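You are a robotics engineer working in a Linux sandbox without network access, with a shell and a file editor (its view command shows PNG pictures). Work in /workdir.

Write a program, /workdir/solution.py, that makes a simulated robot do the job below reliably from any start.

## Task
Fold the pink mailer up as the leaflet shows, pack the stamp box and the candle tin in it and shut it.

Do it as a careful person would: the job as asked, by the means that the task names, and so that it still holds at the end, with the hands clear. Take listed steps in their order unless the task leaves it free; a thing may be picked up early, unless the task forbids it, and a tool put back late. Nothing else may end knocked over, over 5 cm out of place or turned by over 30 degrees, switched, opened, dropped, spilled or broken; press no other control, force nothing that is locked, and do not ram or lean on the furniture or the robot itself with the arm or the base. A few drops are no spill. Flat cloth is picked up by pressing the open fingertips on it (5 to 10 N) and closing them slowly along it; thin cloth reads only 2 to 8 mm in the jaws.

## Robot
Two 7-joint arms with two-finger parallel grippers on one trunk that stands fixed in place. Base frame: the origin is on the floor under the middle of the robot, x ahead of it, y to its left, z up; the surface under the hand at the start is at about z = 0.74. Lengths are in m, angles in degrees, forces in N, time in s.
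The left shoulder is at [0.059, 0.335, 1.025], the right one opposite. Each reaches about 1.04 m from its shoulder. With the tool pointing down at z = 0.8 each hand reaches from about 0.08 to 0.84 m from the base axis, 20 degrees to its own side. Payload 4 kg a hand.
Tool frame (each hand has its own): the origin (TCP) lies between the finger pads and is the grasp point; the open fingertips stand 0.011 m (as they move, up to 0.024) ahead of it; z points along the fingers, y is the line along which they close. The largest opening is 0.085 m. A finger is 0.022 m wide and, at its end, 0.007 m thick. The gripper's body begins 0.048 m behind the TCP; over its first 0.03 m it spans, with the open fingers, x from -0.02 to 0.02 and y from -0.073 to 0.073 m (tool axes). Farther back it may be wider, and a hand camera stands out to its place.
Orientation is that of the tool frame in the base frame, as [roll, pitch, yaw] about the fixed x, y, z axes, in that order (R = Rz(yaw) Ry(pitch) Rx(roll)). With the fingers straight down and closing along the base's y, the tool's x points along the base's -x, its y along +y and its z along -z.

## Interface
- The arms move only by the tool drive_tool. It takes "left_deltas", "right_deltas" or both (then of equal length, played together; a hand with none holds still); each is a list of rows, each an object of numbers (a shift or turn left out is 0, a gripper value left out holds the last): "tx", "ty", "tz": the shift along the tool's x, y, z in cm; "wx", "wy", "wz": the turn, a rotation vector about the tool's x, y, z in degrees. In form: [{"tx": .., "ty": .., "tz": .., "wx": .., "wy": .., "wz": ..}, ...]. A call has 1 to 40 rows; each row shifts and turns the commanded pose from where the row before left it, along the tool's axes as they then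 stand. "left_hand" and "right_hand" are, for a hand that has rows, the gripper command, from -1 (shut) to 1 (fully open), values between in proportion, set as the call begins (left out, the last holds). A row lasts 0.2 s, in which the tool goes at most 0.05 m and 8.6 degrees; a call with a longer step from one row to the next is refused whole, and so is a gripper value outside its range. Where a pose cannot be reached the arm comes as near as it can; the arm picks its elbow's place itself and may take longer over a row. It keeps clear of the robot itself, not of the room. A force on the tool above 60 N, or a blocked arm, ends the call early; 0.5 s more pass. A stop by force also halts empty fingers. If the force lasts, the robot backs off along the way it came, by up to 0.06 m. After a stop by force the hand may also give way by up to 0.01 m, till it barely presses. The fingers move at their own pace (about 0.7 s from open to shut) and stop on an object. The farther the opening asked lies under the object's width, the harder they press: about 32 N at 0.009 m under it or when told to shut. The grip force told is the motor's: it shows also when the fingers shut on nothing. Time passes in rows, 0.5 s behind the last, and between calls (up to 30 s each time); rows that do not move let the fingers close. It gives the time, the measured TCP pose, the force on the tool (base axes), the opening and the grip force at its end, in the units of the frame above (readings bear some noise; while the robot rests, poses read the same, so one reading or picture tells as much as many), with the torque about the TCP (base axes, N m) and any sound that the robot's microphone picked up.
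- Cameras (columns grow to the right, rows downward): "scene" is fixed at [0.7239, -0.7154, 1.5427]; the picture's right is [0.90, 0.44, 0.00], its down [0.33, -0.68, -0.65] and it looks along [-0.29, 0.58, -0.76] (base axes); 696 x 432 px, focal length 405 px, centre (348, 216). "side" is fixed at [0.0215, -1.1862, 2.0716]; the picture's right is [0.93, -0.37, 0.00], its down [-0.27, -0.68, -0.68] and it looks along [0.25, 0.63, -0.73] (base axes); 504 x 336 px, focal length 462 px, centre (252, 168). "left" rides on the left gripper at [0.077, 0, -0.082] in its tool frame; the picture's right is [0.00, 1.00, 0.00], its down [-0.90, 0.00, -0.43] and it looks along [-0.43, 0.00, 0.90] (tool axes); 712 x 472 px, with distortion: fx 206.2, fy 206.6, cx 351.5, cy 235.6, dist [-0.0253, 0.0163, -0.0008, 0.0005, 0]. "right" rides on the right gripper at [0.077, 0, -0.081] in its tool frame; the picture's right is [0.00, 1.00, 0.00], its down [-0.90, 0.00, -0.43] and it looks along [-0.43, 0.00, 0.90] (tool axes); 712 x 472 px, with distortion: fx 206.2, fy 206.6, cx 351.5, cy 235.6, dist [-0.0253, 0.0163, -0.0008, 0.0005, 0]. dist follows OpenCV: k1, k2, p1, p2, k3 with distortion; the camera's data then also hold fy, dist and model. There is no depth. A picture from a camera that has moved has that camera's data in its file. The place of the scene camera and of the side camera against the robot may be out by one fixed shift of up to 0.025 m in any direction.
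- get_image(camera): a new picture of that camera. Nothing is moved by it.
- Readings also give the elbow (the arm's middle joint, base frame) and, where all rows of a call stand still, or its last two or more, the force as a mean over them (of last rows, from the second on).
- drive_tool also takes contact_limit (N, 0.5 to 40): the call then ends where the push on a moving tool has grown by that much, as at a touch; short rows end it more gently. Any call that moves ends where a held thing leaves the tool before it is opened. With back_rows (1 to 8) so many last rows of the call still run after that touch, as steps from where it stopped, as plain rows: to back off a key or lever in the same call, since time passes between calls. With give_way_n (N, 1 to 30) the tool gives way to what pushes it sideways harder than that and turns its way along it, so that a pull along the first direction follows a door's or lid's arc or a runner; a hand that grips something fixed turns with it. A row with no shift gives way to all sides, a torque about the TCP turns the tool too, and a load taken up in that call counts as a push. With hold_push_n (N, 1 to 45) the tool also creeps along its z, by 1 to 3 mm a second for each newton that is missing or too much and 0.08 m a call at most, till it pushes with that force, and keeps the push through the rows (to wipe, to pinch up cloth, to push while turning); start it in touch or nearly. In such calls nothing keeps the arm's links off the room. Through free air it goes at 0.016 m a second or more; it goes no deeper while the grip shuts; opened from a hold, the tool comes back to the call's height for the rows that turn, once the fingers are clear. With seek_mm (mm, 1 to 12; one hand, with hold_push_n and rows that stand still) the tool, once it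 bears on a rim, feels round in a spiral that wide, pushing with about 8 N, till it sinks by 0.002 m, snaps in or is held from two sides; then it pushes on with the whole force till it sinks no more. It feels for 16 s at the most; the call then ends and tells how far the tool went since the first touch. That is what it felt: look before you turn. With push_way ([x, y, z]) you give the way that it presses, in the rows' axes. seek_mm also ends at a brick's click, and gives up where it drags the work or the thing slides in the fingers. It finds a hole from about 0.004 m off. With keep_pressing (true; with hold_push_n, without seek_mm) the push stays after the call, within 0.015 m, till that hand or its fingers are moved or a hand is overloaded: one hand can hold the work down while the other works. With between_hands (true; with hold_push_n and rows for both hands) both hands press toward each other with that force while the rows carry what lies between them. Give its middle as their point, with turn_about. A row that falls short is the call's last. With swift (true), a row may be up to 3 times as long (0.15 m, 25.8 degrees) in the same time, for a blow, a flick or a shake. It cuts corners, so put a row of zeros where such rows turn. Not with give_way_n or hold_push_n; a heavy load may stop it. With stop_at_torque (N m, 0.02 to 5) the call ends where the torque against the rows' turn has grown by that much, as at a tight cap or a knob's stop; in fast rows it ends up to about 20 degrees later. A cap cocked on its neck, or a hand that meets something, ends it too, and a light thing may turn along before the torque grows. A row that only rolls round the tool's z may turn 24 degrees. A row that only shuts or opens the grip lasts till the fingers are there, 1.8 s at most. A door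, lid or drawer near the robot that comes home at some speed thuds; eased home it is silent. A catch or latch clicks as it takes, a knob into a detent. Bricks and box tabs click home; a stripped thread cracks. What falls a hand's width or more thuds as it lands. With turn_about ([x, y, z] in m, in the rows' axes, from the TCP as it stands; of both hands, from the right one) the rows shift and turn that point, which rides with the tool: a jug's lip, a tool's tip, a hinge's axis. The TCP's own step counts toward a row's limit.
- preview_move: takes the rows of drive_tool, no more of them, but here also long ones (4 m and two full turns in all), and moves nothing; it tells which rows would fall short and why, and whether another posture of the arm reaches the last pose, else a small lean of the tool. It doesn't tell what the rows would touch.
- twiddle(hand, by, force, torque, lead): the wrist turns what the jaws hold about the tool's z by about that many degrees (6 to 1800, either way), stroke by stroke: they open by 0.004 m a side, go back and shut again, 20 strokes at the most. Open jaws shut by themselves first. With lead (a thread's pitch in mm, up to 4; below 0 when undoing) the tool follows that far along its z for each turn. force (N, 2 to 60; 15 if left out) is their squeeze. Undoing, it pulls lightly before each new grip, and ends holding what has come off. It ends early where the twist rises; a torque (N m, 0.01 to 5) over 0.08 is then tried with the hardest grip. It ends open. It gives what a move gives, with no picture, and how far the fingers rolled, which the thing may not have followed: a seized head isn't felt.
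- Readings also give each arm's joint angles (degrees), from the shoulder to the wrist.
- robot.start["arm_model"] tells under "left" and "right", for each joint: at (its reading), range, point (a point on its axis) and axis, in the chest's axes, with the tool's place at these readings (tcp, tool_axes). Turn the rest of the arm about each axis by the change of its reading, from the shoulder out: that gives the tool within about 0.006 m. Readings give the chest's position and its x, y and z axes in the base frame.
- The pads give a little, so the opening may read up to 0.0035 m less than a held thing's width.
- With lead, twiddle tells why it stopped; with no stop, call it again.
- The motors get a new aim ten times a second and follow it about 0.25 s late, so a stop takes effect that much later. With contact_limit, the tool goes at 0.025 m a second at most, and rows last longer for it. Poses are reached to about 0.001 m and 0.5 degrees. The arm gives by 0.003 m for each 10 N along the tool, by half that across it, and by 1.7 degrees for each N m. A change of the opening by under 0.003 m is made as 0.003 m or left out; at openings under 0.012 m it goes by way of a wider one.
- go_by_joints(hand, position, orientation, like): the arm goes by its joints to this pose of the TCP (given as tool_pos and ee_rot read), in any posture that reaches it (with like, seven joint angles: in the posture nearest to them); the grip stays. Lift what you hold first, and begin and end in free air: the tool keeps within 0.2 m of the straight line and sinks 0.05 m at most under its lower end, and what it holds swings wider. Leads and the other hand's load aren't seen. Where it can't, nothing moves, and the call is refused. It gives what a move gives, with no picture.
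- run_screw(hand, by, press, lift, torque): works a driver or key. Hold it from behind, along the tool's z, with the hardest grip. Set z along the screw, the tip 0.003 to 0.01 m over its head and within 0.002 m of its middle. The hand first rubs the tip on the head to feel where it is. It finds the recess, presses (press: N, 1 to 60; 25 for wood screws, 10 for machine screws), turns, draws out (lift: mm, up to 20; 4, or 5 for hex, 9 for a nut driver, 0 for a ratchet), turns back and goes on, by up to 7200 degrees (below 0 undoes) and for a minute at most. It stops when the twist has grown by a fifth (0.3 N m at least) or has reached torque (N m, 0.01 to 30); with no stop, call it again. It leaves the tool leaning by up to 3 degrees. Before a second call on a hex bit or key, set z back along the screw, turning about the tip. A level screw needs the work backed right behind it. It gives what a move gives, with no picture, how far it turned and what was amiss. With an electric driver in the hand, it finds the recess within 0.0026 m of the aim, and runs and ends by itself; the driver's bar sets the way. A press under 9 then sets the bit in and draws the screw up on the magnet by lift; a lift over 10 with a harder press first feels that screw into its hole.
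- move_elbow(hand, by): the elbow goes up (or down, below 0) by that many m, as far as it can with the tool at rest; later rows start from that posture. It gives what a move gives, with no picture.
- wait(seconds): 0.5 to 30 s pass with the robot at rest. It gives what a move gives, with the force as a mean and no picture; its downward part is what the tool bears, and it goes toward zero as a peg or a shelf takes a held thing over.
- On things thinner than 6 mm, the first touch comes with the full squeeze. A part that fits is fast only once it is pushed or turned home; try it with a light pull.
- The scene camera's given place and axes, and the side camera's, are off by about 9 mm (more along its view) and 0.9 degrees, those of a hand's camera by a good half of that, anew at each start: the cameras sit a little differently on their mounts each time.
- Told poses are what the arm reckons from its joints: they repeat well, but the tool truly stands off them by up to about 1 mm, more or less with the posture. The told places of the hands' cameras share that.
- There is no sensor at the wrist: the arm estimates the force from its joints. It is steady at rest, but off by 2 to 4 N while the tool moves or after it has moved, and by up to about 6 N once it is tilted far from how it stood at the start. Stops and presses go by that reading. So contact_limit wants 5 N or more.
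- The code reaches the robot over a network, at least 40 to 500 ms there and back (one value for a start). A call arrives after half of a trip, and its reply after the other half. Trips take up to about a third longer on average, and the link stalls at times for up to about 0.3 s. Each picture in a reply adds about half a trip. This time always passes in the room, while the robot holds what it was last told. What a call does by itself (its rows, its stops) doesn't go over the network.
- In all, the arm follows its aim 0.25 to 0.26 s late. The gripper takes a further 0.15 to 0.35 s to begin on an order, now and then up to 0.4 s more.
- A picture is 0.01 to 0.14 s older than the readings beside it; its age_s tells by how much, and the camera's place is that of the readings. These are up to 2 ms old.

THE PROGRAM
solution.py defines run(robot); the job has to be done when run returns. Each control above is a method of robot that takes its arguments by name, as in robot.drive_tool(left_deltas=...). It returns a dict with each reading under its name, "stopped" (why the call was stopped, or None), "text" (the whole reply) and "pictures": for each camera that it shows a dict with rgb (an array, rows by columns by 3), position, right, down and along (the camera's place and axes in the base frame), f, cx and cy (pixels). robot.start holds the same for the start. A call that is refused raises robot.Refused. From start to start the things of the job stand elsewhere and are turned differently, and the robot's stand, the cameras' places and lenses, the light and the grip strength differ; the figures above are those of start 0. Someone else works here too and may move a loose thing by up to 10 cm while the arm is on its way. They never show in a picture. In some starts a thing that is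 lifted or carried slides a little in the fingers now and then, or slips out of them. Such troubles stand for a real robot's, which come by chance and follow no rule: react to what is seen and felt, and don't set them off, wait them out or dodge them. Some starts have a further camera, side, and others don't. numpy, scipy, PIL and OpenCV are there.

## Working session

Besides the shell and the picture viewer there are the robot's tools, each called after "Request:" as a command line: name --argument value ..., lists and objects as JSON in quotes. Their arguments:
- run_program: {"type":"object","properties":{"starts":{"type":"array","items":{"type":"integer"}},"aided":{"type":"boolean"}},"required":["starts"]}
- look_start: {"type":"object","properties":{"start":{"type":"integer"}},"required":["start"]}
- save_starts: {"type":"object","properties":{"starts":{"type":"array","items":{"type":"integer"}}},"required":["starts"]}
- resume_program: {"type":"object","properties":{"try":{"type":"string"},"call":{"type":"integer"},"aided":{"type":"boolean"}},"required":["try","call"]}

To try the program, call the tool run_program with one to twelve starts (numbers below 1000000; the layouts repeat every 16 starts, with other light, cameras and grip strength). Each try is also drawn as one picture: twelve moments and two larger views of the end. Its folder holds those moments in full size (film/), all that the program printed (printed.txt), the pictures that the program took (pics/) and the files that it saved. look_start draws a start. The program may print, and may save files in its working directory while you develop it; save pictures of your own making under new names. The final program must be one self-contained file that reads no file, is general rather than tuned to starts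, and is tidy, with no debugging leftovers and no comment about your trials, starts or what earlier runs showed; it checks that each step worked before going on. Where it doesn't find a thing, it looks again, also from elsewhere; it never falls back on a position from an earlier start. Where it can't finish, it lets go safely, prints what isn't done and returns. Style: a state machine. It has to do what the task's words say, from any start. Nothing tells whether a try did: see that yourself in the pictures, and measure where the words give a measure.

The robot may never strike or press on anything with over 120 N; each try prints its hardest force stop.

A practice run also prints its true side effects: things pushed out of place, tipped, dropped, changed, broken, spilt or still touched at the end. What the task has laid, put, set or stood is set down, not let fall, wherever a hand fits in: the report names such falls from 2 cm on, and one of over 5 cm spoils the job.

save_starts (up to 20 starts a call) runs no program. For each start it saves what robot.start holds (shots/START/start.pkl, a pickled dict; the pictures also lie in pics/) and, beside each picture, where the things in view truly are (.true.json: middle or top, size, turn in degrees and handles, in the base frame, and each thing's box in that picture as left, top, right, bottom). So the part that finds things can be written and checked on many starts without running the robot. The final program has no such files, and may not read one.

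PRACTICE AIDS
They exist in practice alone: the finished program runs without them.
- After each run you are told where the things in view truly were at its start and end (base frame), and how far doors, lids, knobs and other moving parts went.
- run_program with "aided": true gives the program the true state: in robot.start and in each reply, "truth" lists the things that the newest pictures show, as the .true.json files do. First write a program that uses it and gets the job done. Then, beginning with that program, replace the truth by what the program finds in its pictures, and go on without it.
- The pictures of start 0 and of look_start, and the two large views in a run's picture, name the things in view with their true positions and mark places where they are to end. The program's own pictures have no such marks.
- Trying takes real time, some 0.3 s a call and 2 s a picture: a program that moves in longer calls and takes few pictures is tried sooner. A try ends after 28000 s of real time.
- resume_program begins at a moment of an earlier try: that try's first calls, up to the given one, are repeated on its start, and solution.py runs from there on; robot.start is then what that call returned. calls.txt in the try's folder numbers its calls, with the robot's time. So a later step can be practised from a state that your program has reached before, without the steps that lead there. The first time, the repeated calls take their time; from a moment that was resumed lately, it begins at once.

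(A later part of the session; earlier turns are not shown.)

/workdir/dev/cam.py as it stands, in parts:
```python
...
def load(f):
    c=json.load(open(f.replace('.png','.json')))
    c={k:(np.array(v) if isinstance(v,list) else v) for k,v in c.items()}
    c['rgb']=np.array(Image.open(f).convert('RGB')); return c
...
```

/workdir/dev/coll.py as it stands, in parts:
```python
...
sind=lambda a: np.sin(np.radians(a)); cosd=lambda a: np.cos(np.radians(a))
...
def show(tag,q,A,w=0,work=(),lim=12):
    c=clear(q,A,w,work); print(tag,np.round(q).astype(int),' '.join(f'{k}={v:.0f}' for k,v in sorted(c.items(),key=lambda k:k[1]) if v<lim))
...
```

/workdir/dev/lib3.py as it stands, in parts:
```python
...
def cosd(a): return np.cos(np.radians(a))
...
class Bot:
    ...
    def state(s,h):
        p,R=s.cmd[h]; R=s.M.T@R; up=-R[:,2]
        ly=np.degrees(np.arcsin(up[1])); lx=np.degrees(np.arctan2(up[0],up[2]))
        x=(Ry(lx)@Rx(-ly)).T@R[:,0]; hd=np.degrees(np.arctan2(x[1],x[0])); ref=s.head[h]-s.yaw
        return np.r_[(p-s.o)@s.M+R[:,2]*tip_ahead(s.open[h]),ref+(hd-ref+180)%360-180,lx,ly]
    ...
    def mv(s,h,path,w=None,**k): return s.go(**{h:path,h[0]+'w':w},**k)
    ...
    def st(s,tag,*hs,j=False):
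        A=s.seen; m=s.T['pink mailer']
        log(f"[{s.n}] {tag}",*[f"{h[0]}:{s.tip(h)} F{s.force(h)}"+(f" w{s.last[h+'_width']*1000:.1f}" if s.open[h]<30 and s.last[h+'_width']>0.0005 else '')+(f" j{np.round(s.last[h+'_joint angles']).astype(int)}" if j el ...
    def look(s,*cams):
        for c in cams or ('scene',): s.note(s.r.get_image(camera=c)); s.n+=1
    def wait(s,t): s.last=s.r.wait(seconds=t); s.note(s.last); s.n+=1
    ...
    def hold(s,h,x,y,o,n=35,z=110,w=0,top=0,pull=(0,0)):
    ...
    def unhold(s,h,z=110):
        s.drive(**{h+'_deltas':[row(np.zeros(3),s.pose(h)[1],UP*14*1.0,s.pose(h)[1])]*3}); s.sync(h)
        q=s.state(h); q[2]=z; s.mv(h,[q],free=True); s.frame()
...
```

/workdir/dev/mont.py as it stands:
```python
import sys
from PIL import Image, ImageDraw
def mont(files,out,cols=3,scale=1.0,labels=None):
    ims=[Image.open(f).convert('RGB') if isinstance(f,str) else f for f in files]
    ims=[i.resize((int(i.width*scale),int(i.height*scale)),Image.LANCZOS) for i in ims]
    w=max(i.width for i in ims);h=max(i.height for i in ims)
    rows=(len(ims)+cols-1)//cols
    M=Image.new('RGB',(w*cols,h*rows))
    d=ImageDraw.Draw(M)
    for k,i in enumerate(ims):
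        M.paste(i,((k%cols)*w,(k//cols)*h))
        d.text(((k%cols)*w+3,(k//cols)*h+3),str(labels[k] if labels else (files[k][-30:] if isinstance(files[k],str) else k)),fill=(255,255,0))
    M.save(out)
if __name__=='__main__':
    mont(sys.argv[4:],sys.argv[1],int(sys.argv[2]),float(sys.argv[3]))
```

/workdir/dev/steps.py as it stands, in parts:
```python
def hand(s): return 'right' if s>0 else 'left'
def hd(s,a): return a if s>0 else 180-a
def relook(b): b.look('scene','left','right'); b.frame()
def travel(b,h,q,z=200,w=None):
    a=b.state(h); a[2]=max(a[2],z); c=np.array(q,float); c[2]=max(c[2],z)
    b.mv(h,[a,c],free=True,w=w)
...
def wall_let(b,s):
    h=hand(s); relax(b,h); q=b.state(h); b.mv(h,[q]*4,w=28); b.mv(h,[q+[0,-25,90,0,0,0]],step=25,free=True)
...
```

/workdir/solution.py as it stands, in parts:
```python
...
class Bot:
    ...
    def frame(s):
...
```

```bash
cd /workdir; tail -2 runs/034_start7/calls.txt; cat >> dev/steps.py <<'E'
def vee(s,phi,th,beta,w=46,x=0):
    """front fingertip on the flap, rear fingertip on the lid"""
    C=np.array([52-100*sind(phi),64.3+100*cosd(phi)]); dl=np.array([sind(phi),-cosd(phi)]); df=np.array([-sind(phi+th),cosd(phi+th)])
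    nl=np.array([cosd(phi),sind(phi)]); nf=np.array([cosd(phi+th),sind(phi+th)]); e=np.array([cosd(beta),sind(beta)])
    rl,rf=np.linalg.solve(np.c_[dl,-df],w*e-1.3*(nl-nf)); P=C+rf*df+1.3*nf+e*w/2
    return np.array([s*x,*P,hd(s,0),0,-beta]),rl,rf
def top_hold(b,s):
    h=hand(s); o=(hd(s,0),s*22,0)
    travel(b,h,(s*170,10,130,*o),130,w=0); b.hold(h,s*97,10,o,n=30,z=90,top=64)
def shut(b,s):
    h=hand(s); V=lambda *a:vee(s,*a)[0]
    q=V(0,110,-20); b.mv(h,[(s*240,0,260,hd(s,0),0,0),q+[0,5,100,0,0,0],q+[0,5,50,0,0,0]],w=46,free=True)
    b.mv(h,[q+[0,3,20,0,0,0],q],step=8); b.look('scene',h); b.st('vee',h,j=True)
    for p in (15,30,45,55,60,64):
        b.mv(h,[V(p,112,p-20-p*.1)],step=8); b.st(p,h)
    b.look('scene',h)
    def rear(phi,beta,r,w=46):
        P=np.array([52-r*sind(phi)+1.3*cosd(phi),64.3+r*cosd(phi)+1.3*sind(phi)])-w/2*np.array([cosd(beta),sind(beta)])
        return (0,*P,hd(s,0),0,-beta)
    for a in ((66,25,66),(72,10,66),(80,0,66),(90,-8,66)): b.mv(h,[rear(*a)],step=8); b.st(a,h)
    b.wait(3); b.look('scene',h); b.st('down',h)
    q=b.state(h); q[2]+=70; b.mv(h,[q],step=10,free=True); b.wait(3); b.look('scene',h); b.st('off')
E
cat > /tmp/a.py <<'E'
import sys; sys.path.insert(0,'dev')
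from coll import *
exec(open('dev/steps.py').read())
A=dict(F=90,B=90,lo=90,ro=90,lt=90,rt=90,li=90,ri=90,lfe=90,rfe=90,lbe=90,rbe=90,lw=92,rw=92)
for p in (0,15,30,45,55,60,64):
    q,rl,rf=vee(-1,p,112,p-20-p*.1); print(round(rl),round(rf),end=' '); show(p,q,dict(A,Lid=p,T=112),46,('Lid','T'))
    show('   hold',(97,10,64,0,22,0),dict(A,Lid=p,T=112),0,('rt',))
E
python3 /tmp/a.py
dev/mk <<'E'
b.open={'left':46,'right':0}; b.head={'left':-90,'right':180}
wall_let(b,1); b.mv('right',[(240,-40,180,180,0,0),(240,0,180,0,0,0)],free=True); relook(b); top_hold(b,1)
b.mv('left',[(-260,0,240,0,0,0),(-260,0,240,180,0,0)],free=True); relook(b)
shut(b,-1)
b.unhold('right'); b.wait(10); relook(b); b.st('end')
E
```

```text
432 722.8 s get_image
433 722.9 s get_image
31 45 0 [  0  32 141 180   0  20] T*=-0 Lid*=0 Lid=7 T=12
   hold [97 10 64  0 22  0] rt*=0 ro=1 ri=4 rw=8 rbe=9
32 44 15 [  0  13 133 180   0   6] T*=-0 Lid*=0 Lid=7
   hold [97 10 64  0 22  0] rt*=0 ro=1 ri=4 rw=5 rbe=9
33 44 30 [  0  -3 120 180   0  -7] T*=-0 Lid*=0 Lid=8
   hold [97 10 64  0 22  0] rt*=0 ro=1 ri=4 rw=4 rbe=9
34 43 45 [  0 -15 104 180   0 -20] T*=-0 Lid*=0 Lid=8
   hold [97 10 64  0 22  0] rt*=0 ro=1 ri=4 rw=4 rbe=9 Lid=12
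35 43 55 [  0 -21  92 180   0 -30] T*=-0 Lid*=0 Lid=8
   hold [97 10 64  0 22  0] rt*=0 ro=1 ri=4 rw=4 rbe=9 Lid=10
35 43 60 [  0 -23  85 180   0 -34] T*=-0 Lid*=0 F=5 Lid=9
   hold [97 10 64  0 22  0] rt*=0 ro=1 ri=4 rw=4 rbe=9 Lid=10
35 43 64 [  0 -24  80 180   0 -38] T*=-0 Lid*=0 F=1 Lid=9
   hold [97 10 64  0 22  0] rt*=0 ro=1 ri=4 rw=4 Lid=9 rbe=9
```

Request:
resume_program --try "runs/034_start7" --call 433 --aided true

```text
start 7: the program ran to its end; ended at 795 s after 51 calls; force stops 0; side effects: none; picture: runs/035_start7/film.png
truly, at the start (base frame, m): pink mailer middle [0.481, 0.04, 0.741], turned -74.0 degrees; stamp box middle [0.653, -0.24, 0.751], turned 98.0 degrees; pink mailer inside top [0.485, 0.042, 0.743], turned -74.0 degrees; candle tin middle [0.374, 0.282, 0.753], turned 38.0 degrees; pink mailer left inner wall middle [0.426, 0.226, 0.741], turned to -0.0 degrees (shut 90.0, open 0.0); pink mailer left wall top middle [0.436, 0.194, 0.741], turned to -0.0 degrees (shut 90.0, open 0.0); pink mailer left back ear middle [0.527, 0.171, 0.741], turned to 0.0 degrees (shut 90.0, open 0.0); pink mailer left outer wall middle [0.446, 0.16, 0.741], turned to -0.0 degrees (shut 90.0, open 0.0); pink mailer left lid wing middle [0.609, 0.187, 0.741], turned to 0.0 degrees (shut 90.0, open 0.0); pink mailer left front ear middle [0.371, 0.126, 0.741], turned to -0.0 degrees (shut 90.0, open 0.0); pink mailer back wall middle [0.56, 0.064, 0.741], turned to -0.0 degrees (shut 90.0, open 0.0); pink mailer lid middle [0.639, 0.087, 0.741], turned to -0.0 degrees (shut 90.0, open 0.0); pink mailer tuck flap middle [0.713, 0.109, 0.741], turned to -0.0 degrees (shut 90.0, open 0.0); pink mailer front wall middle [0.401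, 0.017, 0.741], turned to 0.0 degrees (shut 90.0, open 0.0)
truly, at the end (base frame, m): pink mailer middle [0.481, -0.01, 0.741], turned -91.0 degrees; stamp box middle [0.485, -0.057, 0.754], turned 178.0 degrees; pink mailer inside top [0.485, -0.01, 0.743], turned -91.0 degrees; candle tin middle [0.487, 0.015, 0.756], turned 38.0 degrees; pink mailer right wall top middle [0.48, -0.101, 0.805], turned to 81.7 degrees (shut 90.0, open 0.0); pink mailer right lid wing middle [0.48, -0.092, 0.782], turned to 91.8 degrees (shut 90.0, open 0.0); pink mailer right inner wall middle [0.48, -0.097, 0.775], turned to 97.5 degrees (shut 90.0, open 0.0); pink mailer right outer wall middle [0.48, -0.104, 0.773], turned to 89.6 degrees (shut 90.0, open 0.0); pink mailer lid middle [0.481, -0.01, 0.805], turned to 88.5 degrees (shut 90.0, open 0.0); pink mailer tuck flap middle [0.432, -0.01, 0.777], turned to 91.1 degrees (shut 90.0, open 0.0); pink mailer front wall middle [0.429, -0.01, 0.773], turned to 89.2 degrees (shut 90.0, open 0.0); pink mailer left wall top middle [0.482, 0.08, 0.805], turned to 87.6 degrees (shut 90.0, open 0.0); pink mailer left lid wing middle [0.483, 0.071, 0.782], turned to 91.7 degrees (shut 90.0, open 0.0); pink mailer back wall middle [0.532, -0.011, 0.773], turned to 91.1 degrees (shut 90.0, open 0.0); pink mailer left inner wall middle [0.482, 0.076, 0.774], turned to 91.7 degrees (shut 90.0, open 0.0); pink mailer left outer wall middle [0.482, 0.083, 0.773], turned to 89.6 degrees (shut 90.0, open 0.0)
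truly, parts that move: pink mailer left inner wall turns from 90 (shut) to 0 (open) degrees: -0 at the start, -0 to 91.7 on the way, 91.7 at the end; pink mailer left wall top turns from 90 (shut) to 0 (open) degrees: -0 at the start, -0 to 89.2 on the way, 87.6 at the end; pink mailer left back ear turns from 90 (shut) to 0 (open) degrees: 0 at the start, 0 to 0 on the way, 0 at the end; pink mailer left outer wall turns from 90 (shut) to 0 (open) degrees: -0 at the start, -0 to 90.3 on the way, 89.6 at the end; pink mailer left lid wing turns from 90 (shut) to 0 (open) degrees: 0 at the start, 0 to 153.8 on the way, 91.7 at the end; pink mailer left front ear turns from 90 (shut) to 0 (open) degrees: -0 at the start, -0 to 89.5 on the way, 89.4 at the end; pink mailer back wall turns from 90 (shut) to 0 (open) degrees: -0 at the start, -0 to 91.2 on the way, 91.1 at the end; pink mailer lid turns from 90 (shut) to 0 (open) degrees: -0 at the start, -0.4 to 88.5 on the way, 88.5 at the end
```

```bash
cd /workdir; dev/l 300 | grep -v drift | sed -E 's/ (l|r)(fe|be|o|t|i)=[0-9]+//g'
```

```text
/workdir/runs/035_start7
[3] ready l:[-189.    36.7  125.4] F[ 0.1  1.  -1. ] j[-57 102 -74  88   1  58 109] r:[ 90.5 -15.   36.3] F[-0.8 -0.9 12. ] w9.6 j[ 59  36  24 125  51   3  87] | F=90 B=91 T=62 lw=92 rw=92 | at [0. 0.] -91.0 
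[4] relax r:[ 90.3 -16.5  36.8] F[-1.9 -1.3  6.1] w9.6 | F=90 B=91 T=62 lw=92 rw=92 | at [-1. -1.] -91.0 
[5] relax r:[ 90.5 -17.9  38.8] F[-1.5  1.8  1.4] w9.6 | F=90 B=91 T=62 lw=92 rw=92 | at [ 0. -3.] -91.0 1
[17] hold r:[96.6 10.4 63.5] F[ 0.4 -1.2 29.1] j[ 32  39  31 109 -60  50 -53] | F=90 B=91 T=62 lw=92 rw=92 | at [ 0. -0.] -91.0 
[25] vee l:[ -0.2  31.  143.6] F[-0.7 -0.5  2.6] j[  26   58  -14   43    1   96 -125] | F=90 B=90 Lid=3 T=105 lw=92 rw=92 | at [ 0. -0.] -91.0 
[26] 15 l:[ -0.5  12.5 133.2] F[0.2 1.9 2.1] | F=90 B=91 Lid=11 T=111 lw=92 rw=92 | at [ 0. -0.] -91.0 
[27] 30 l:[ -0.1  -3.2 120.2] F[0.2 1.4 1.1] | F=90 B=91 Lid=26 T=112 lw=92 rw=92 | at [ 0. -0.] -91.0 
[28] 45 l:[ -0.2 -14.7 103.7] F[ 0.9 -0.2  1.8] | F=90 B=91 Lid=41 T=113 lw=92 rw=92 | at [ 0. -0.] -91.0 
[29] 55 l:[  0.1 -20.9  91.8] F[ 0.2 -0.5  2.6] | F=90 B=91 Lid=51 T=112 lw=92 rw=92 | at [ 0. -0.] -91.0 
[30] 60 l:[  0.1 -23.4  85. ] F[ 1.  -2.4  1.6] | F=90 B=91 Lid=57 T=112 lw=92 rw=92 | at [ 0. -0.] -91.0 
[31] 64 l:[ -0.  -24.3  80.2] F[-0.2 -2.5  1. ] | F=89 B=91 Lid=61 T=112 lw=92 rw=92 | at [ 0. -0.] -91.0 
   (left the tool)
[35] (66, 25, 66) l:[ -0.4 -28.5  83.6] F[-0.5 -0.   2. ] | F=89 B=91 Lid=62 T=106 lw=92 rw=92 | at [ 0. -0.] -91.0 
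[36] (72, 10, 66) l:[  0.2 -32.5  83.4] F[-1.8 -0.   2.9] | F=89 B=91 Lid=68 T=105 lw=92 rw=92 | at [ 0. -0.] -91.0 
[37] (80, 0, 66) l:[  0.3 -36.2  78.3] F[-1.5  0.8  3.8] | F=89 B=91 Lid=76 T=101 lw=92 rw=92 | at [ 0. -0.] -91.0 
[38] (90, -8, 66) l:[  0.4 -37.4  69.4] F[-0.9 -1.   3.7] | F=89 B=91 Lid=88 T=92 lw=92 rw=92 | at [ 0. -0.] -91.0 
[41] down l:[  0.5 -37.3  69. ] F[-0.7 -0.9  3.1] | F=89 B=91 Lid=88 T=91 lw=92 rw=92 | at [ 0. -0.] -91.0 
[45] off | F=89 B=91 Lid=88 T=91 lw=92 rw=92 | at [ 0. -0.] -91.0 
[51] end | F=89 B=91 Lid=88 T=91 lw=92 rw=92 | at [-0. -0.] -91.0 
```

```bash
cd /workdir
ls runs | tail -3; cp dev/steps.py dev/steps_v1.py; cp dev/lib3.py dev/lib3_v1.py
```

```text
033_start7
034_start7
035_start7
```

View /workdir/runs/035_start7/film.png

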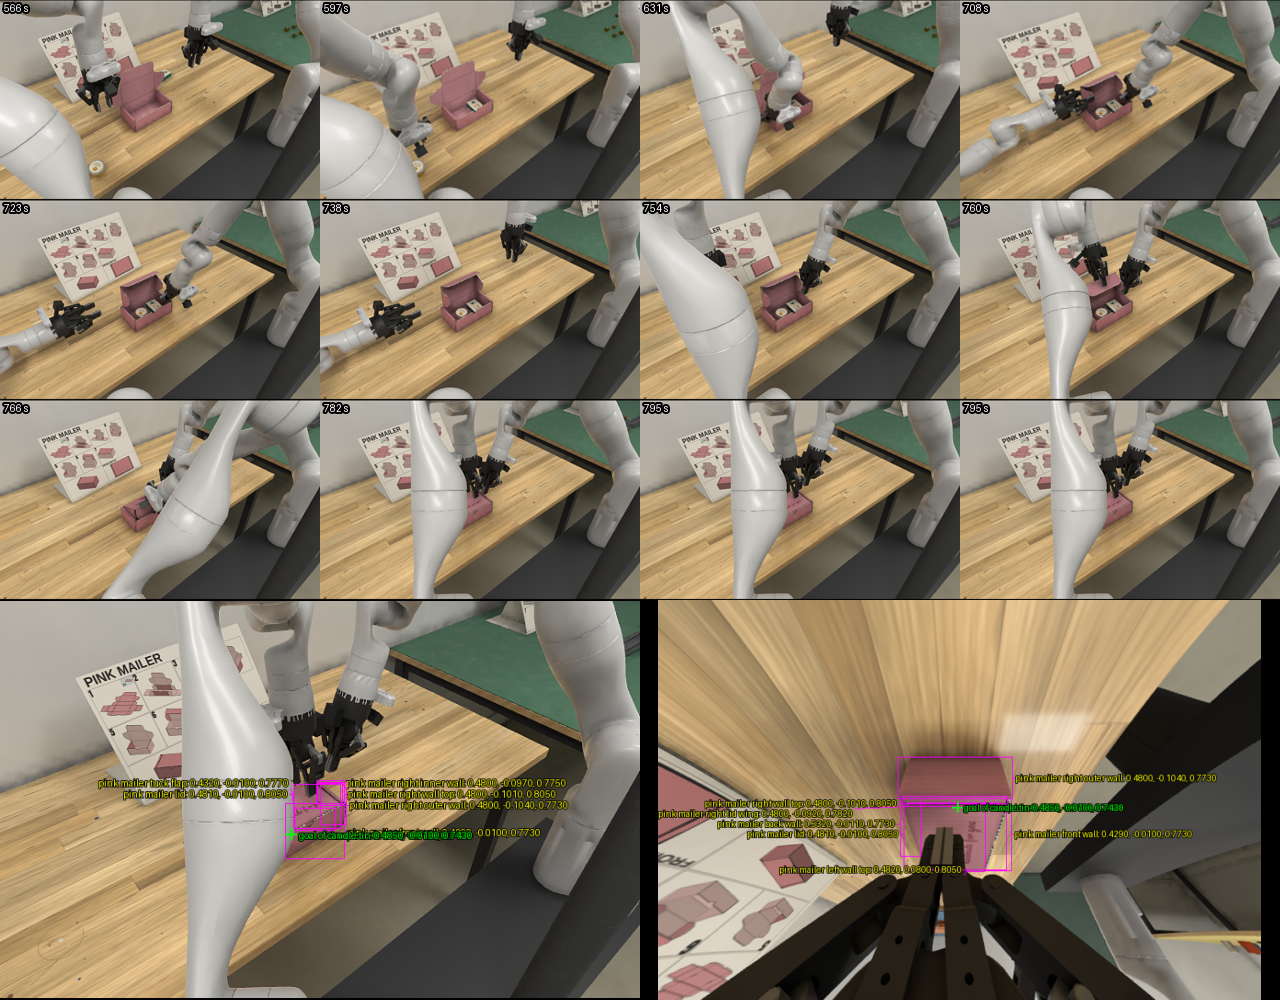

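```bash
cd /workdir; python3 dev/mont.py dev/m.png 4 0.56 $(for i in $(seq 0 15); do echo shots/$i/pics/000_left.png; done); python3 dev/mont.py dev/m2.png 4 0.56 $(for i in $(seq 0 15); do echo shots/$i/pics/000_scene.png; done); python3 - <<'E'
import json,pickle,glob
import numpy as np
for i in range(16):
    T={}
    for f in glob.glob(f'/workdir/shots/{i}/pics/*.true.json'):
        for t in json.load(open(f))['things']: T[t['name']]=t
    s=pickle.load(open(f'/workdir/shots/{i}/start.pkl','rb'))
    m=T['pink mailer']; g=lambda n:(T[n]['centre'][:2],T[n]['yaw']) if n in T else None
    print(i,m['centre'],m['yaw'],g('stamp box'),g('candle tin'),np.round(s['left_tool_pos'],2),np.round(s['right_tool_pos'],2),s['chest position'] if 'chest position' in s else '',list(s['pictures']))
print([k for k in s]); print({k:v for k,v in s['pictures']['left'].items() if k!='rgb'})
E
```

```text
0 [0.541, -0.041, 0.741] -126.0 ([0.538, -0.492], 23.0) ([0.422, 0.251], 154.0) [0.51 0.18 1.04] [ 0.51 -0.36  1.01] [0.0001, 0.0, 1.0249] ['scene', 'right', 'left', 'side']
1 [0.435, -0.005, 0.741] -168.0 ([0.44, -0.518], 160.0) ([0.352, 0.171], -23.0) [0.52 0.17 1.04] [ 0.49 -0.39  0.99] [-0.0002, 0.0001, 1.0247] ['scene', 'right', 'left', 'side']
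2 [0.428, 0.06, 0.741] -35.0 ([0.454, -0.33], -64.0) ([0.367, 0.279], -53.0) [0.51 0.32 1.04] [ 0.44 -0.13  1.08] [-0.0001, -0.0001, 1.0249] ['scene', 'right', 'left', 'side']
3 [0.401, 0.022, 0.741] -130.0 ([0.559, -0.287], 130.0) ([0.437, 0.236], 149.0) [0.49 0.23 1.03] [ 0.5  -0.21  1.06] [0.0001, -0.0, 1.0246] ['scene', 'right', 'left', 'side']
4 [0.443, -0.052, 0.741] -134.0 ([0.534, -0.404], -114.0) ([0.364, 0.223], -179.0) [0.52 0.17 1.01] [ 0.44 -0.32  1.06] [0.0, -0.0002, 1.0249] ['scene', 'right', 'left', 'side']
5 [0.484, -0.087, 0.741] -39.0 ([0.441, -0.312], 43.0) ([0.586, 0.303], -121.0) [0.51 0.19 1.03] [ 0.5  -0.22  0.99] [-0.0, -0.0, 1.0249] ['scene', 'right', 'left', 'side']
6 [0.52, 0.1, 0.741] -161.0 ([0.475, -0.228], 135.0) ([0.485, 0.268], -172.0) [0.46 0.28 1.03] [ 0.45 -0.1   1.05] [-0.0, -0.0001, 1.0248] ['scene', 'right', 'left', 'side']
7 [0.481, 0.04, 0.741] -74.0 ([0.653, -0.24], 98.0) ([0.374, 0.282], 38.0) [0.49 0.31 1.03] [ 0.33 -0.55  1.07] [0.0, 0.0001, 1.0248] ['scene', 'right', 'left', 'side']
8 [0.417, -0.086, 0.741] -106.0 ([0.545, -0.42], -84.0) ([0.482, 0.219], 98.0) [0.54 0.09 0.98] [ 0.48 -0.38  1.03] [-0.0, -0.0001, 1.0249] ['scene', 'right', 'left', 'side']
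9 [0.457, 0.104, 0.741] -150.0 ([0.561, -0.268], -122.0) ([0.486, 0.485], -22.0) [0.5  0.38 1.08] [ 0.46 -0.06  1.  ] [0.0002, -0.0002, 1.025] ['scene', 'right', 'left', 'side']
10 [0.396, 0.057, 0.741] -50.0 ([0.273, -0.226], -96.0) ([0.365, 0.284], 39.0) [0.51 0.36 1.04] [ 0.53 -0.14  1.01] [0.0, -0.0, 1.0247] ['scene', 'right', 'left', 'side']
11 [0.501, -0.019, 0.741] -167.0 ([0.452, -0.334], 78.0) ([0.435, 0.338], -166.0) [0.49 0.24 1.07] [ 0.49 -0.23  1.06] [-0.0, 0.0001, 1.0248] ['scene', 'right', 'left', 'side']
12 [0.508, 0.009, 0.741] -149.0 ([0.37, -0.367], -92.0) ([0.454, 0.3], -69.0) [0.5  0.22 1.02] [ 0.56 -0.32  0.99] [-0.0001, 0.0, 1.0248] ['scene', 'right', 'left', 'side']
13 [0.468, -0.052, 0.741] -43.0 ([0.495, -0.313], -150.0) ([0.462, 0.191], 72.0) [0.45 0.09 1.05] [ 0.49 -0.23  1.04] [0.0001, -0.0001, 1.0247] ['scene', 'right', 'left', 'side']
14 [0.47, -0.011, 0.741] 0.0 ([0.434, -0.288], 23.0) ([0.383, 0.423], -175.0) [0.51 0.2  1.05] [ 0.52 -0.17  1.  ] [0.0, 0.0001, 1.0248] ['scene', 'right', 'left', 'side']
15 [0.576, -0.045, 0.741] 25.0 ([0.468, -0.396], -66.0) ([0.496, 0.386], -145.0) [0.43 0.15 1.07] [ 0.47 -0.28  1.02] [0.0002, 0.0, 1.0249] ['scene', 'right', 'left', 'side']
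['stopped', 'text', 'time', 'left_tool_pos', 'left_ee_rot', 'left_ft_force', 'left_torque', 'left_width', 'left_grip_force', 'left_joint angles', 'left_elbow', 'right_tool_pos', 'right_ee_rot', 'right_ft_force', 'right_torque', 'right_width', 'right_grip_force', 'right_joint angles', 'right_elbow', 'chest position', 'chest axes', 'pictures', 'arm_model']
{'position': array([0.3572, 0.1502, 1.1503]), 'right': array([-1.2e-03,  1.0e+00, -5.0e-04]), 'down': array([0.902 , 0.0013, 0.4318]), 'along': array([ 4.318e-01,  1.000e-04, -9.020e-01]), 'f': 206.2, 'cx': 351.5, 'cy': 235.6, 'fy': 206.6, 'dist': array([-0.0253,  0.0163, -0.0008,  0.0005,  0.    ]), 'model': 'radial', 'age_s': 0.047}
```

View /workdir/dev/m.png

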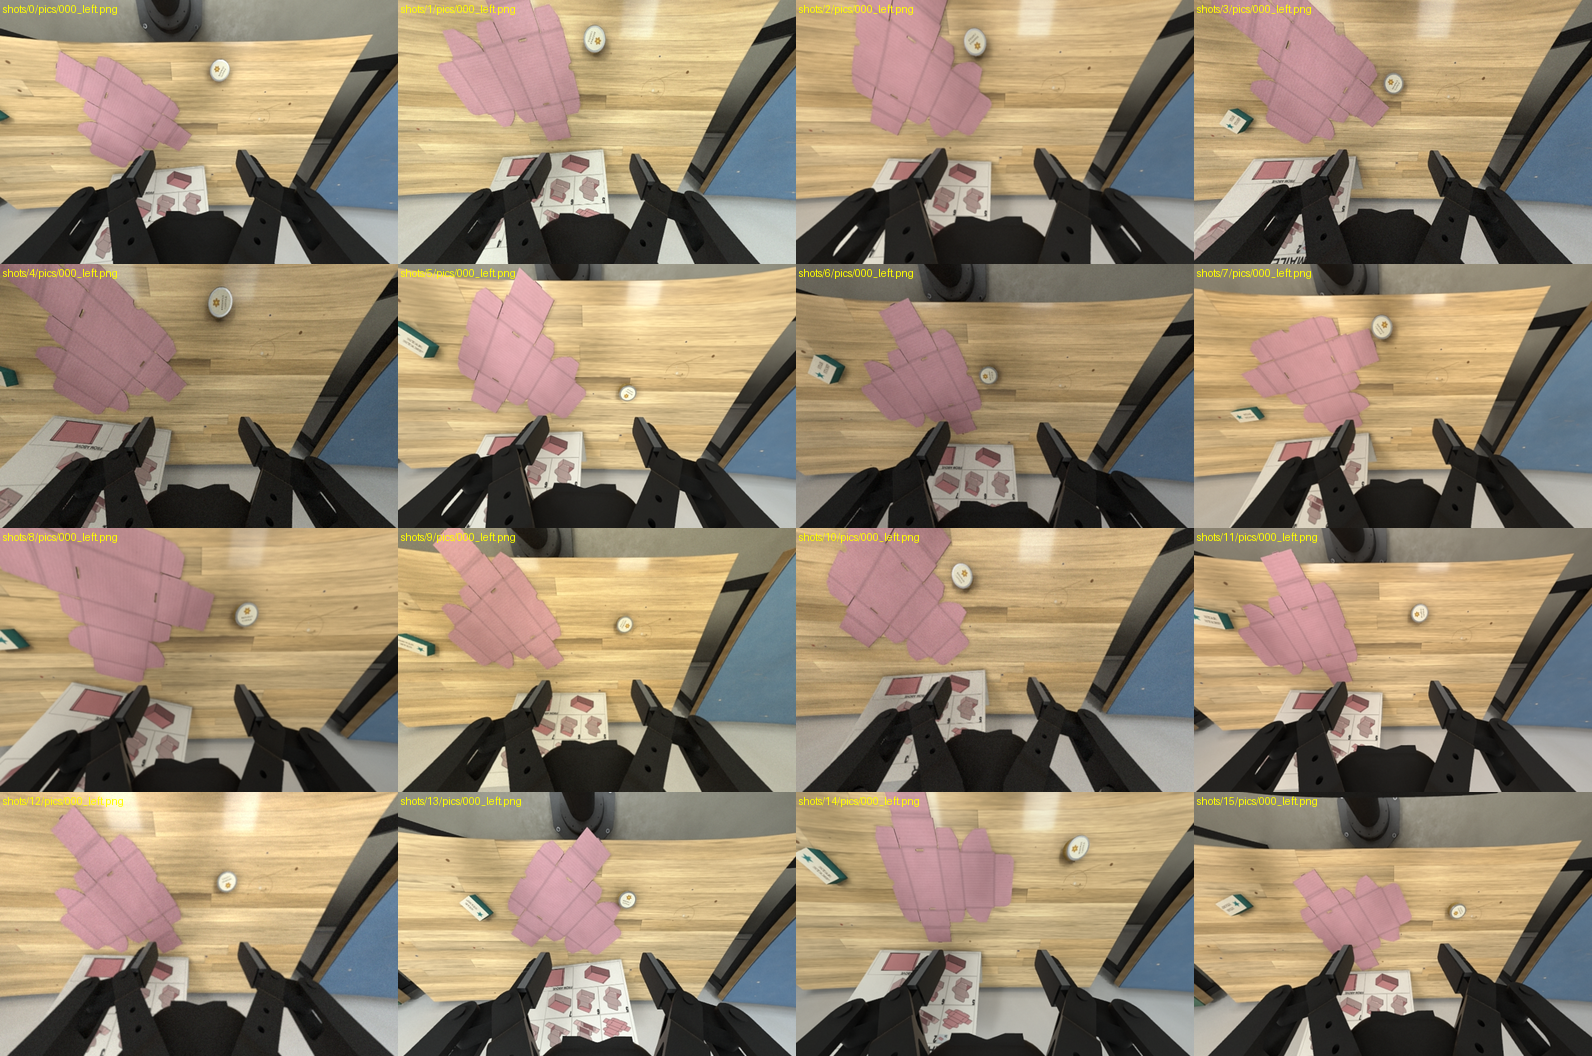

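View /workdir/dev/m2.png

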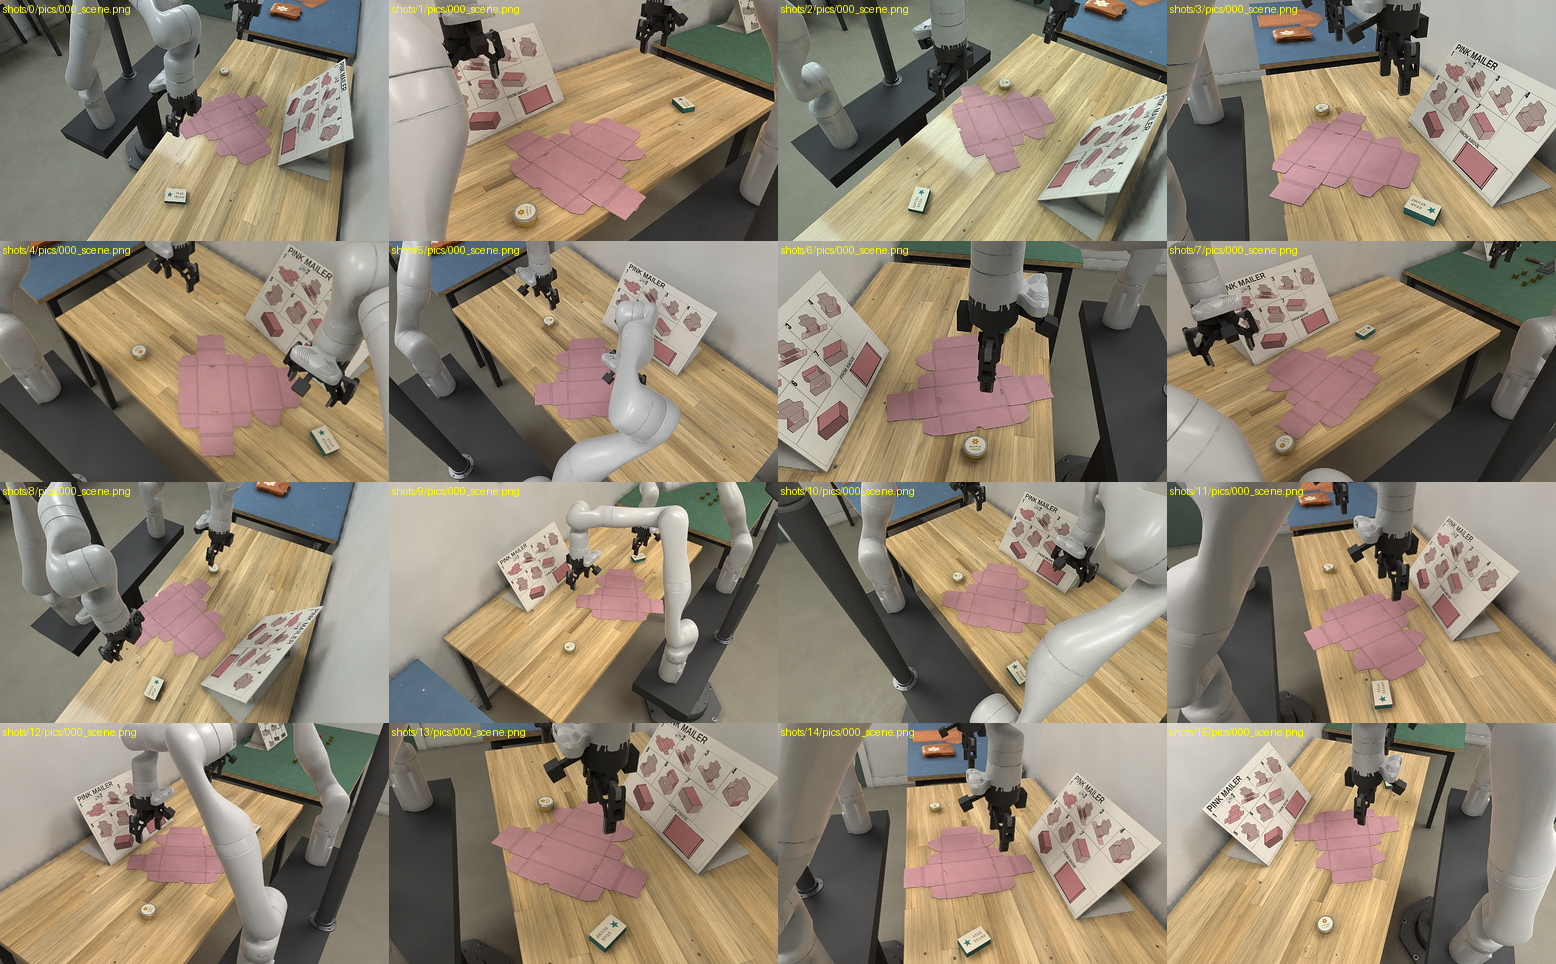

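```bash
mkdir -p /workdir/src && cd /workdir/src && cat > a_head.py <<'E'
"""Fold the pink mailer, pack the stamp box and the candle tin, and shut the lid.

Lengths are in mm and angles in degrees.

Mailer axes: the origin is on the table under the middle of the floor, X runs to the right,
Y towards the lid and Z up.  The mailer is worked on with its lid away from the robot.

A hand pose is (x, y, z, heading, lean_x, lean_y): the middle between the fingertips, the
direction of the hand's camera side, and how far the wrist leans along x and y.  Each hand
reads x as "towards my own side", so one routine serves both sides of the mailer.
"""
import cv2
import numpy as np
from scipy.spatial.transform import Rotation

UP = np.array([0.0, 0.0, 1.0])
SQUARE_YAW = -90.0      # yaw of the mailer's X in the base frame when its lid points away


class Trouble(Exception):
    """A step did not go as planned."""


def sind(angle):
    return np.sin(np.radians(angle))


def cosd(angle):
    return np.cos(np.radians(angle))


def wrap(angle, period=360.0):
    return (angle + period / 2) % period - period / 2


def rot_x(angle):
    c, s = cosd(angle), sind(angle)
    return np.array([[1, 0, 0], [0, c, -s], [0, s, c]])


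def rot_y(angle):
    c, s = cosd(angle), sind(angle)
    return np.array([[c, 0, s], [0, 1, 0], [-s, 0, c]])


def rot_z(angle):
    c, s = cosd(angle), sind(angle)
    return np.array([[c, -s, 0], [s, c, 0], [0, 0, 1]])


class Frame:
    """Upright axes that stand somewhere on the table."""

    def __init__(self, x, y, z, yaw):
        self.origin = np.array([x, y, z], float)
        self.yaw = yaw
        self.axes = rot_z(yaw)

    def to_base(self, points):
        return self.origin + np.asarray(points, float) @ self.axes.T

    def from_base(self, points):
        return (np.asarray(points, float) - self.origin) @ self.axes


E
cat > b_arms.py <<'E'
# ---------------------------------------------------------------------------- the arms

FINGERS_DOWN = np.diag([1.0, -1.0, -1.0])
FULL_OPENING = 85.0
FINGER_HALF_WIDTH = 11.0
FINGER_THICKNESS = 6.5


def tool_axes(heading, lean_x, lean_y):
    return rot_y(lean_x) @ rot_x(-lean_y) @ rot_z(heading) @ FINGERS_DOWN


def tip_ahead(opening):
    """How far the fingertips stand ahead of the TCP; they swing forward as they close."""
    return np.sqrt(57.5 ** 2 - (opening / 2 - 5.5) ** 2) - 33.0


def delta_row(start, end):
    shift = start[1].T @ (end[0] - start[0]) / 10
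    turn = Rotation.from_matrix(start[1].T @ end[1]).as_rotvec(degrees=True)
    return dict(zip(("tx", "ty", "tz", "wx", "wy", "wz"), map(float, (*shift, *turn))))


def shifted(pose, *change):
    """The pose with its first few numbers changed by these amounts."""
    return np.asarray(pose, float) + np.pad(change, (0, 6 - len(change)))


class Rig:
    """The robot, its latest readings, and the frame in which hand poses are given."""

    def __init__(self, robot):
        self.robot = robot
        self.reading = robot.start
        self.frame = Frame(0, 0, NOMINAL_TABLE_Z, SQUARE_YAW)
        self.right, self.left = Hand(self, "right", 1), Hand(self, "left", -1)
        self.hands = (self.right, self.left)

    def other(self, hand):
        return self.left if hand is self.right else self.right

    def call(self, control, **arguments):
        try:
            self.reading = getattr(self.robot, control)(**arguments)
        except self.robot.Refused as refusal:
            raise Trouble(f"{control} was refused: {refusal}") from None
        return self.reading

    def wait(self, seconds):
        self.call("wait", seconds=seconds)

    def move(self, paths, step=45.0, opening=None, free=False, **options):
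        """Take one or both hands through their poses; tell whether a contact ended it.

        step is the longest row.  free says that the path ends in free air, where the
        measured pose is a better starting point for the next rows than the commanded one.
        """
        grips = {}
        if opening is not None:
            for hand in paths:
                hand.opening = opening
                grips[hand.name + "_hand"] = 2 * opening / FULL_OPENING - 1
        route = self.interpolate(paths, step)
        done = 0
        stop = None
        while done < len(route) and not stop:
            part = route[done:done + 40]
            rows = {hand.name + "_deltas": hand.rows_through([leg[hand] for leg in part])
                    for hand in paths}
            stop = self.call("drive_tool", **rows, **grips, **options)["stopped"]
            done += len(part)
            if stop:
                for hand in paths:
                    hand.resync()
            if stop and "left the tool" in stop and not any(hand.load for hand in paths):
                done += int(stop.split("row ")[1].split()[0]) - len(part)
                stop = None
        if stop and ("contact_limit" not in options or "left the tool" in stop):
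            raise Trouble(stop)
        for hand in paths:
            if "hold_push_n" in options:
                hand.resync()
            elif not stop:
                hand.check_arrival(free)
        return bool(stop)

    @staticmethod
    def interpolate(paths, step):
        route = []
        here = {hand: hand.pose() for hand in paths}
        for goals in zip(*paths.values()):
            goals = {hand: np.asarray(goal, float) for hand, goal in zip(paths, goals)}
            moves = [goals[hand] - here[hand] for hand in paths]
            count = int(np.ceil(max(1, *(np.linalg.norm(move[:3]) / step for move in moves),
                                    *(np.linalg.norm(move[3:]) / 8 for move in moves))))
            for row in range(1, count + 1):
                route.append({hand: here[hand] + move * row / count
                              for hand, move in zip(paths, moves)})
            here = goals
        return route


class Hand:
    """One arm with its gripper, moved in its own mirrored view of the rig's frame."""

    def __init__(self, rig, name, side):
        self.rig, self.name, self.side = rig, name, side
        self.mirror = np.array([side, 1.0, 1.0])
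        self.opening = self.width
        self.load = None
        self.holding = None
        self.resync()

    def read(self, what):
        return np.array(self.rig.reading[f"{self.name}_{what}"], float)

    @property
    def width(self):
        return float(self.read("width")) * 1000

    @property
    def force(self):
        return self.read("ft_force") @ self.rig.frame.axes * self.mirror

    @property
    def tip(self):
        tcp, axes = self.measured()
        return self.from_base(tcp + axes[:, 2] * tip_ahead(self.opening))

    def from_base(self, point):
        return self.rig.frame.from_base(point) * self.mirror

    def measured(self):
        axes = Rotation.from_euler("xyz", self.read("ee_rot"), degrees=True).as_matrix()
        return self.read("tool_pos") * 1000, axes

    def resync(self):
        self.aim = self.measured()

    def to_base(self, pose):
        x, y, z, heading, lean_x, lean_y = pose
        if self.side < 0:
            x, heading, lean_x = -x, 180 - heading, -lean_x
        axes = self.rig.frame.axes @ tool_axes(heading, lean_x, lean_y)
        return self.rig.frame.to_base((x, y, z)) - axes[:, 2] * tip_ahead(self.opening), axes

    def pose(self):
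        """The commanded pose, its heading wound as far as the wrist joints are."""
        tcp, axes = self.aim
        local = self.rig.frame.axes.T @ axes
        up, camera = -local[:, 2] * self.mirror, local[:, 0] * self.mirror
        lean_x = np.degrees(np.arctan2(up[0], up[2]))
        lean_y = np.degrees(np.arcsin(up[1]))
        camera = (rot_y(lean_x) @ rot_x(-lean_y)).T @ camera
        joints = self.read("joint angles")
        wound = 110 + joints[6] + joints[4] * cosd(joints[5])
        heading = wound + wrap(np.degrees(np.arctan2(camera[1], camera[0])) - wound)
        return np.r_[self.from_base(tcp + axes[:, 2] * tip_ahead(self.opening)),
                     heading, lean_x, lean_y]

    def rows_through(self, poses):
        aims = [self.aim] + [self.to_base(pose) for pose in poses]
        self.aim = aims[-1]
        return [delta_row(*pair) for pair in zip(aims, aims[1:])]

    def check_arrival(self, free):
        tcp, axes = self.measured()
        miss = tcp - self.aim[0]
        twist = Rotation.from_matrix(self.aim[1].T @ axes).as_rotvec()
        if np.linalg.norm(miss) > 16 or np.linalg.norm(twist) > np.radians(5):
            self.resync()
            raise Trouble(f"the {self.name} hand fell short of its pose")
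        if free:
            self.aim = (self.aim[0] + 0.75 * miss,
                        self.aim[1] @ Rotation.from_rotvec(twist / 2).as_matrix())

    def move(self, *path, **options):
        return self.rig.move({self: path}, **options)

    def glide(self, *path, **options):
        return self.move(*path, free=True, **options)

    def jump(self, pose):
        """Go by the joints, into the elbow-up posture that suits this heading."""
        heading = pose[3]
        like = [15 - 0.12 * heading, 20, -0.18 * heading, 110, 0.07 * heading, 55,
                -110 + 0.94 * heading]
        tcp, axes = self.to_base(pose)
        angles = Rotation.from_matrix(axes).as_euler("xyz", degrees=True)
        stop = self.rig.call("go_by_joints", hand=self.name, position=list(tcp / 1000),
                             orientation=list(angles), like=like)["stopped"]
        self.resync()
        if stop:
            raise Trouble(stop)


E
cat > /workdir/dev/hooks.py <<'E'

# ======== dev hooks ========
import pickle, time as _time, traceback
np.set_printoptions(precision=1,suppress=True,linewidth=220)
LOG=open('log.txt','w')
def log(*a): print(*a,file=LOG,flush=True)
SHORT={'front wall':'F','back wall':'B','lid':'Lid','tuck flap':'T','left front ear':'lfe','right front ear':'rfe','left back ear':'lbe','right back ear':'rbe','left outer wall':'lo','right outer wall':'ro','left wall top':'lt','right wall top':'rt','left inner wall':'li','right inner wall':'ri','left lid wing':'lw','right lid wing':'rw'}
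class Spy:
    def __init__(s,r):
        s.r=r; s.start=r.start; s.Refused=r.Refused; s.n=0; s.T={}; s.pics=[]; s.last=r.start; s.note(r.start); s.calls=open('trace.txt','w')
    def note(s,r):
        s.seen={t['name']:t for t in r.get('truth',[])}; s.T.update(s.seen)
    def angles(s,T=None):
        T=s.seen if T is None else T
        return ' '.join(f"{v}={T['pink mailer '+k]['now']:.0f}" for k,v in SHORT.items() if 'pink mailer '+k in T and abs(T['pink mailer '+k]['now'])>1.5)
    def __getattr__(s,name):
        def f(**k):
            s.n+=1
            r=getattr(s.r,name)(**k); s.note(r)
            if name=='get_image':
                s.pics.append(dict(n=s.n,cam=k['camera'],pic=r['pictures'][k['camera']],reading={a:b for a,b in s.last.items() if a not in('pictures','truth','text','arm_model')},truth=dict(s.T),seen=list(s.seen),tag=getattr(s,'tag',''),keys=list(r)))
            else:
                s.last=r; st=[x.name for x in traceback.extract_stack() if x.filename.endswith('solution.py')]
                hs=[h for h in('left','right') if h+'_deltas' in k or k.get('hand')==h]; m=s.T.get('pink mailer'); rig=getattr(s,'rig',None); o=''
                for h in hs:
                    if rig:
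                        H=getattr(rig,h); keep=rig.reading; rig.reading=r; o+=f" {h[0]}:{H.tip} F{H.force} w{H.width:.1f} j{np.round(r[h+'_joint angles']).astype(int)}"; rig.reading=keep
                print(f"[{s.n}] {r['time']:.0f}s {'>'.join(x for x in st[3:-1] if x not in('call','move','glide','f'))}{o} | {s.angles()} | {m and (m['centre'][:2],m['yaw'],m['tilt'])} {r['stopped'] or ''} {'CLICK' if 'click' in r['text'] else ''}",file=s.calls,flush=True)
            return r
        return f
    def save(s):
        for p in s.pics:
            if 'rgb' in p['pic']: p['pic']=dict(p['pic']); p['png']=cv2.imencode('.png',p['pic'].pop('rgb')[...,::-1])[1]
        pickle.dump(s.pics,open('data.pkl','wb'))
E
cat > /tmp/survey.py <<'E'
NOMINAL_TABLE_Z=740.0
SURVEY=[(330,450,280,0,0,0),(170,430,250,0,25,0),(130,400,250,90,0,0),(220,450,200,180,0,0),(130,560,250,270,0,-15)]
def run(robot):
    r=Spy(robot); rig=Rig(r); r.rig=rig
    log([h.pose() for h in rig.hands])
    rig.move({h:[h.pose()] for h in rig.hands},opening=0)
    for h in rig.hands: h.jump(SURVEY[0]); r.get_image(camera=h.name)
    for q in SURVEY[1:]:
        for h in rig.hands: h.jump(q); r.get_image(camera=h.name); log(h.pose(),h.tip)
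    r.save()
E
cd /workdir; cat src/a_head.py src/b_arms.py dev/hooks.py /tmp/survey.py > solution.py; python3 -m py_compile solution.py
```

```text
(no output)
```

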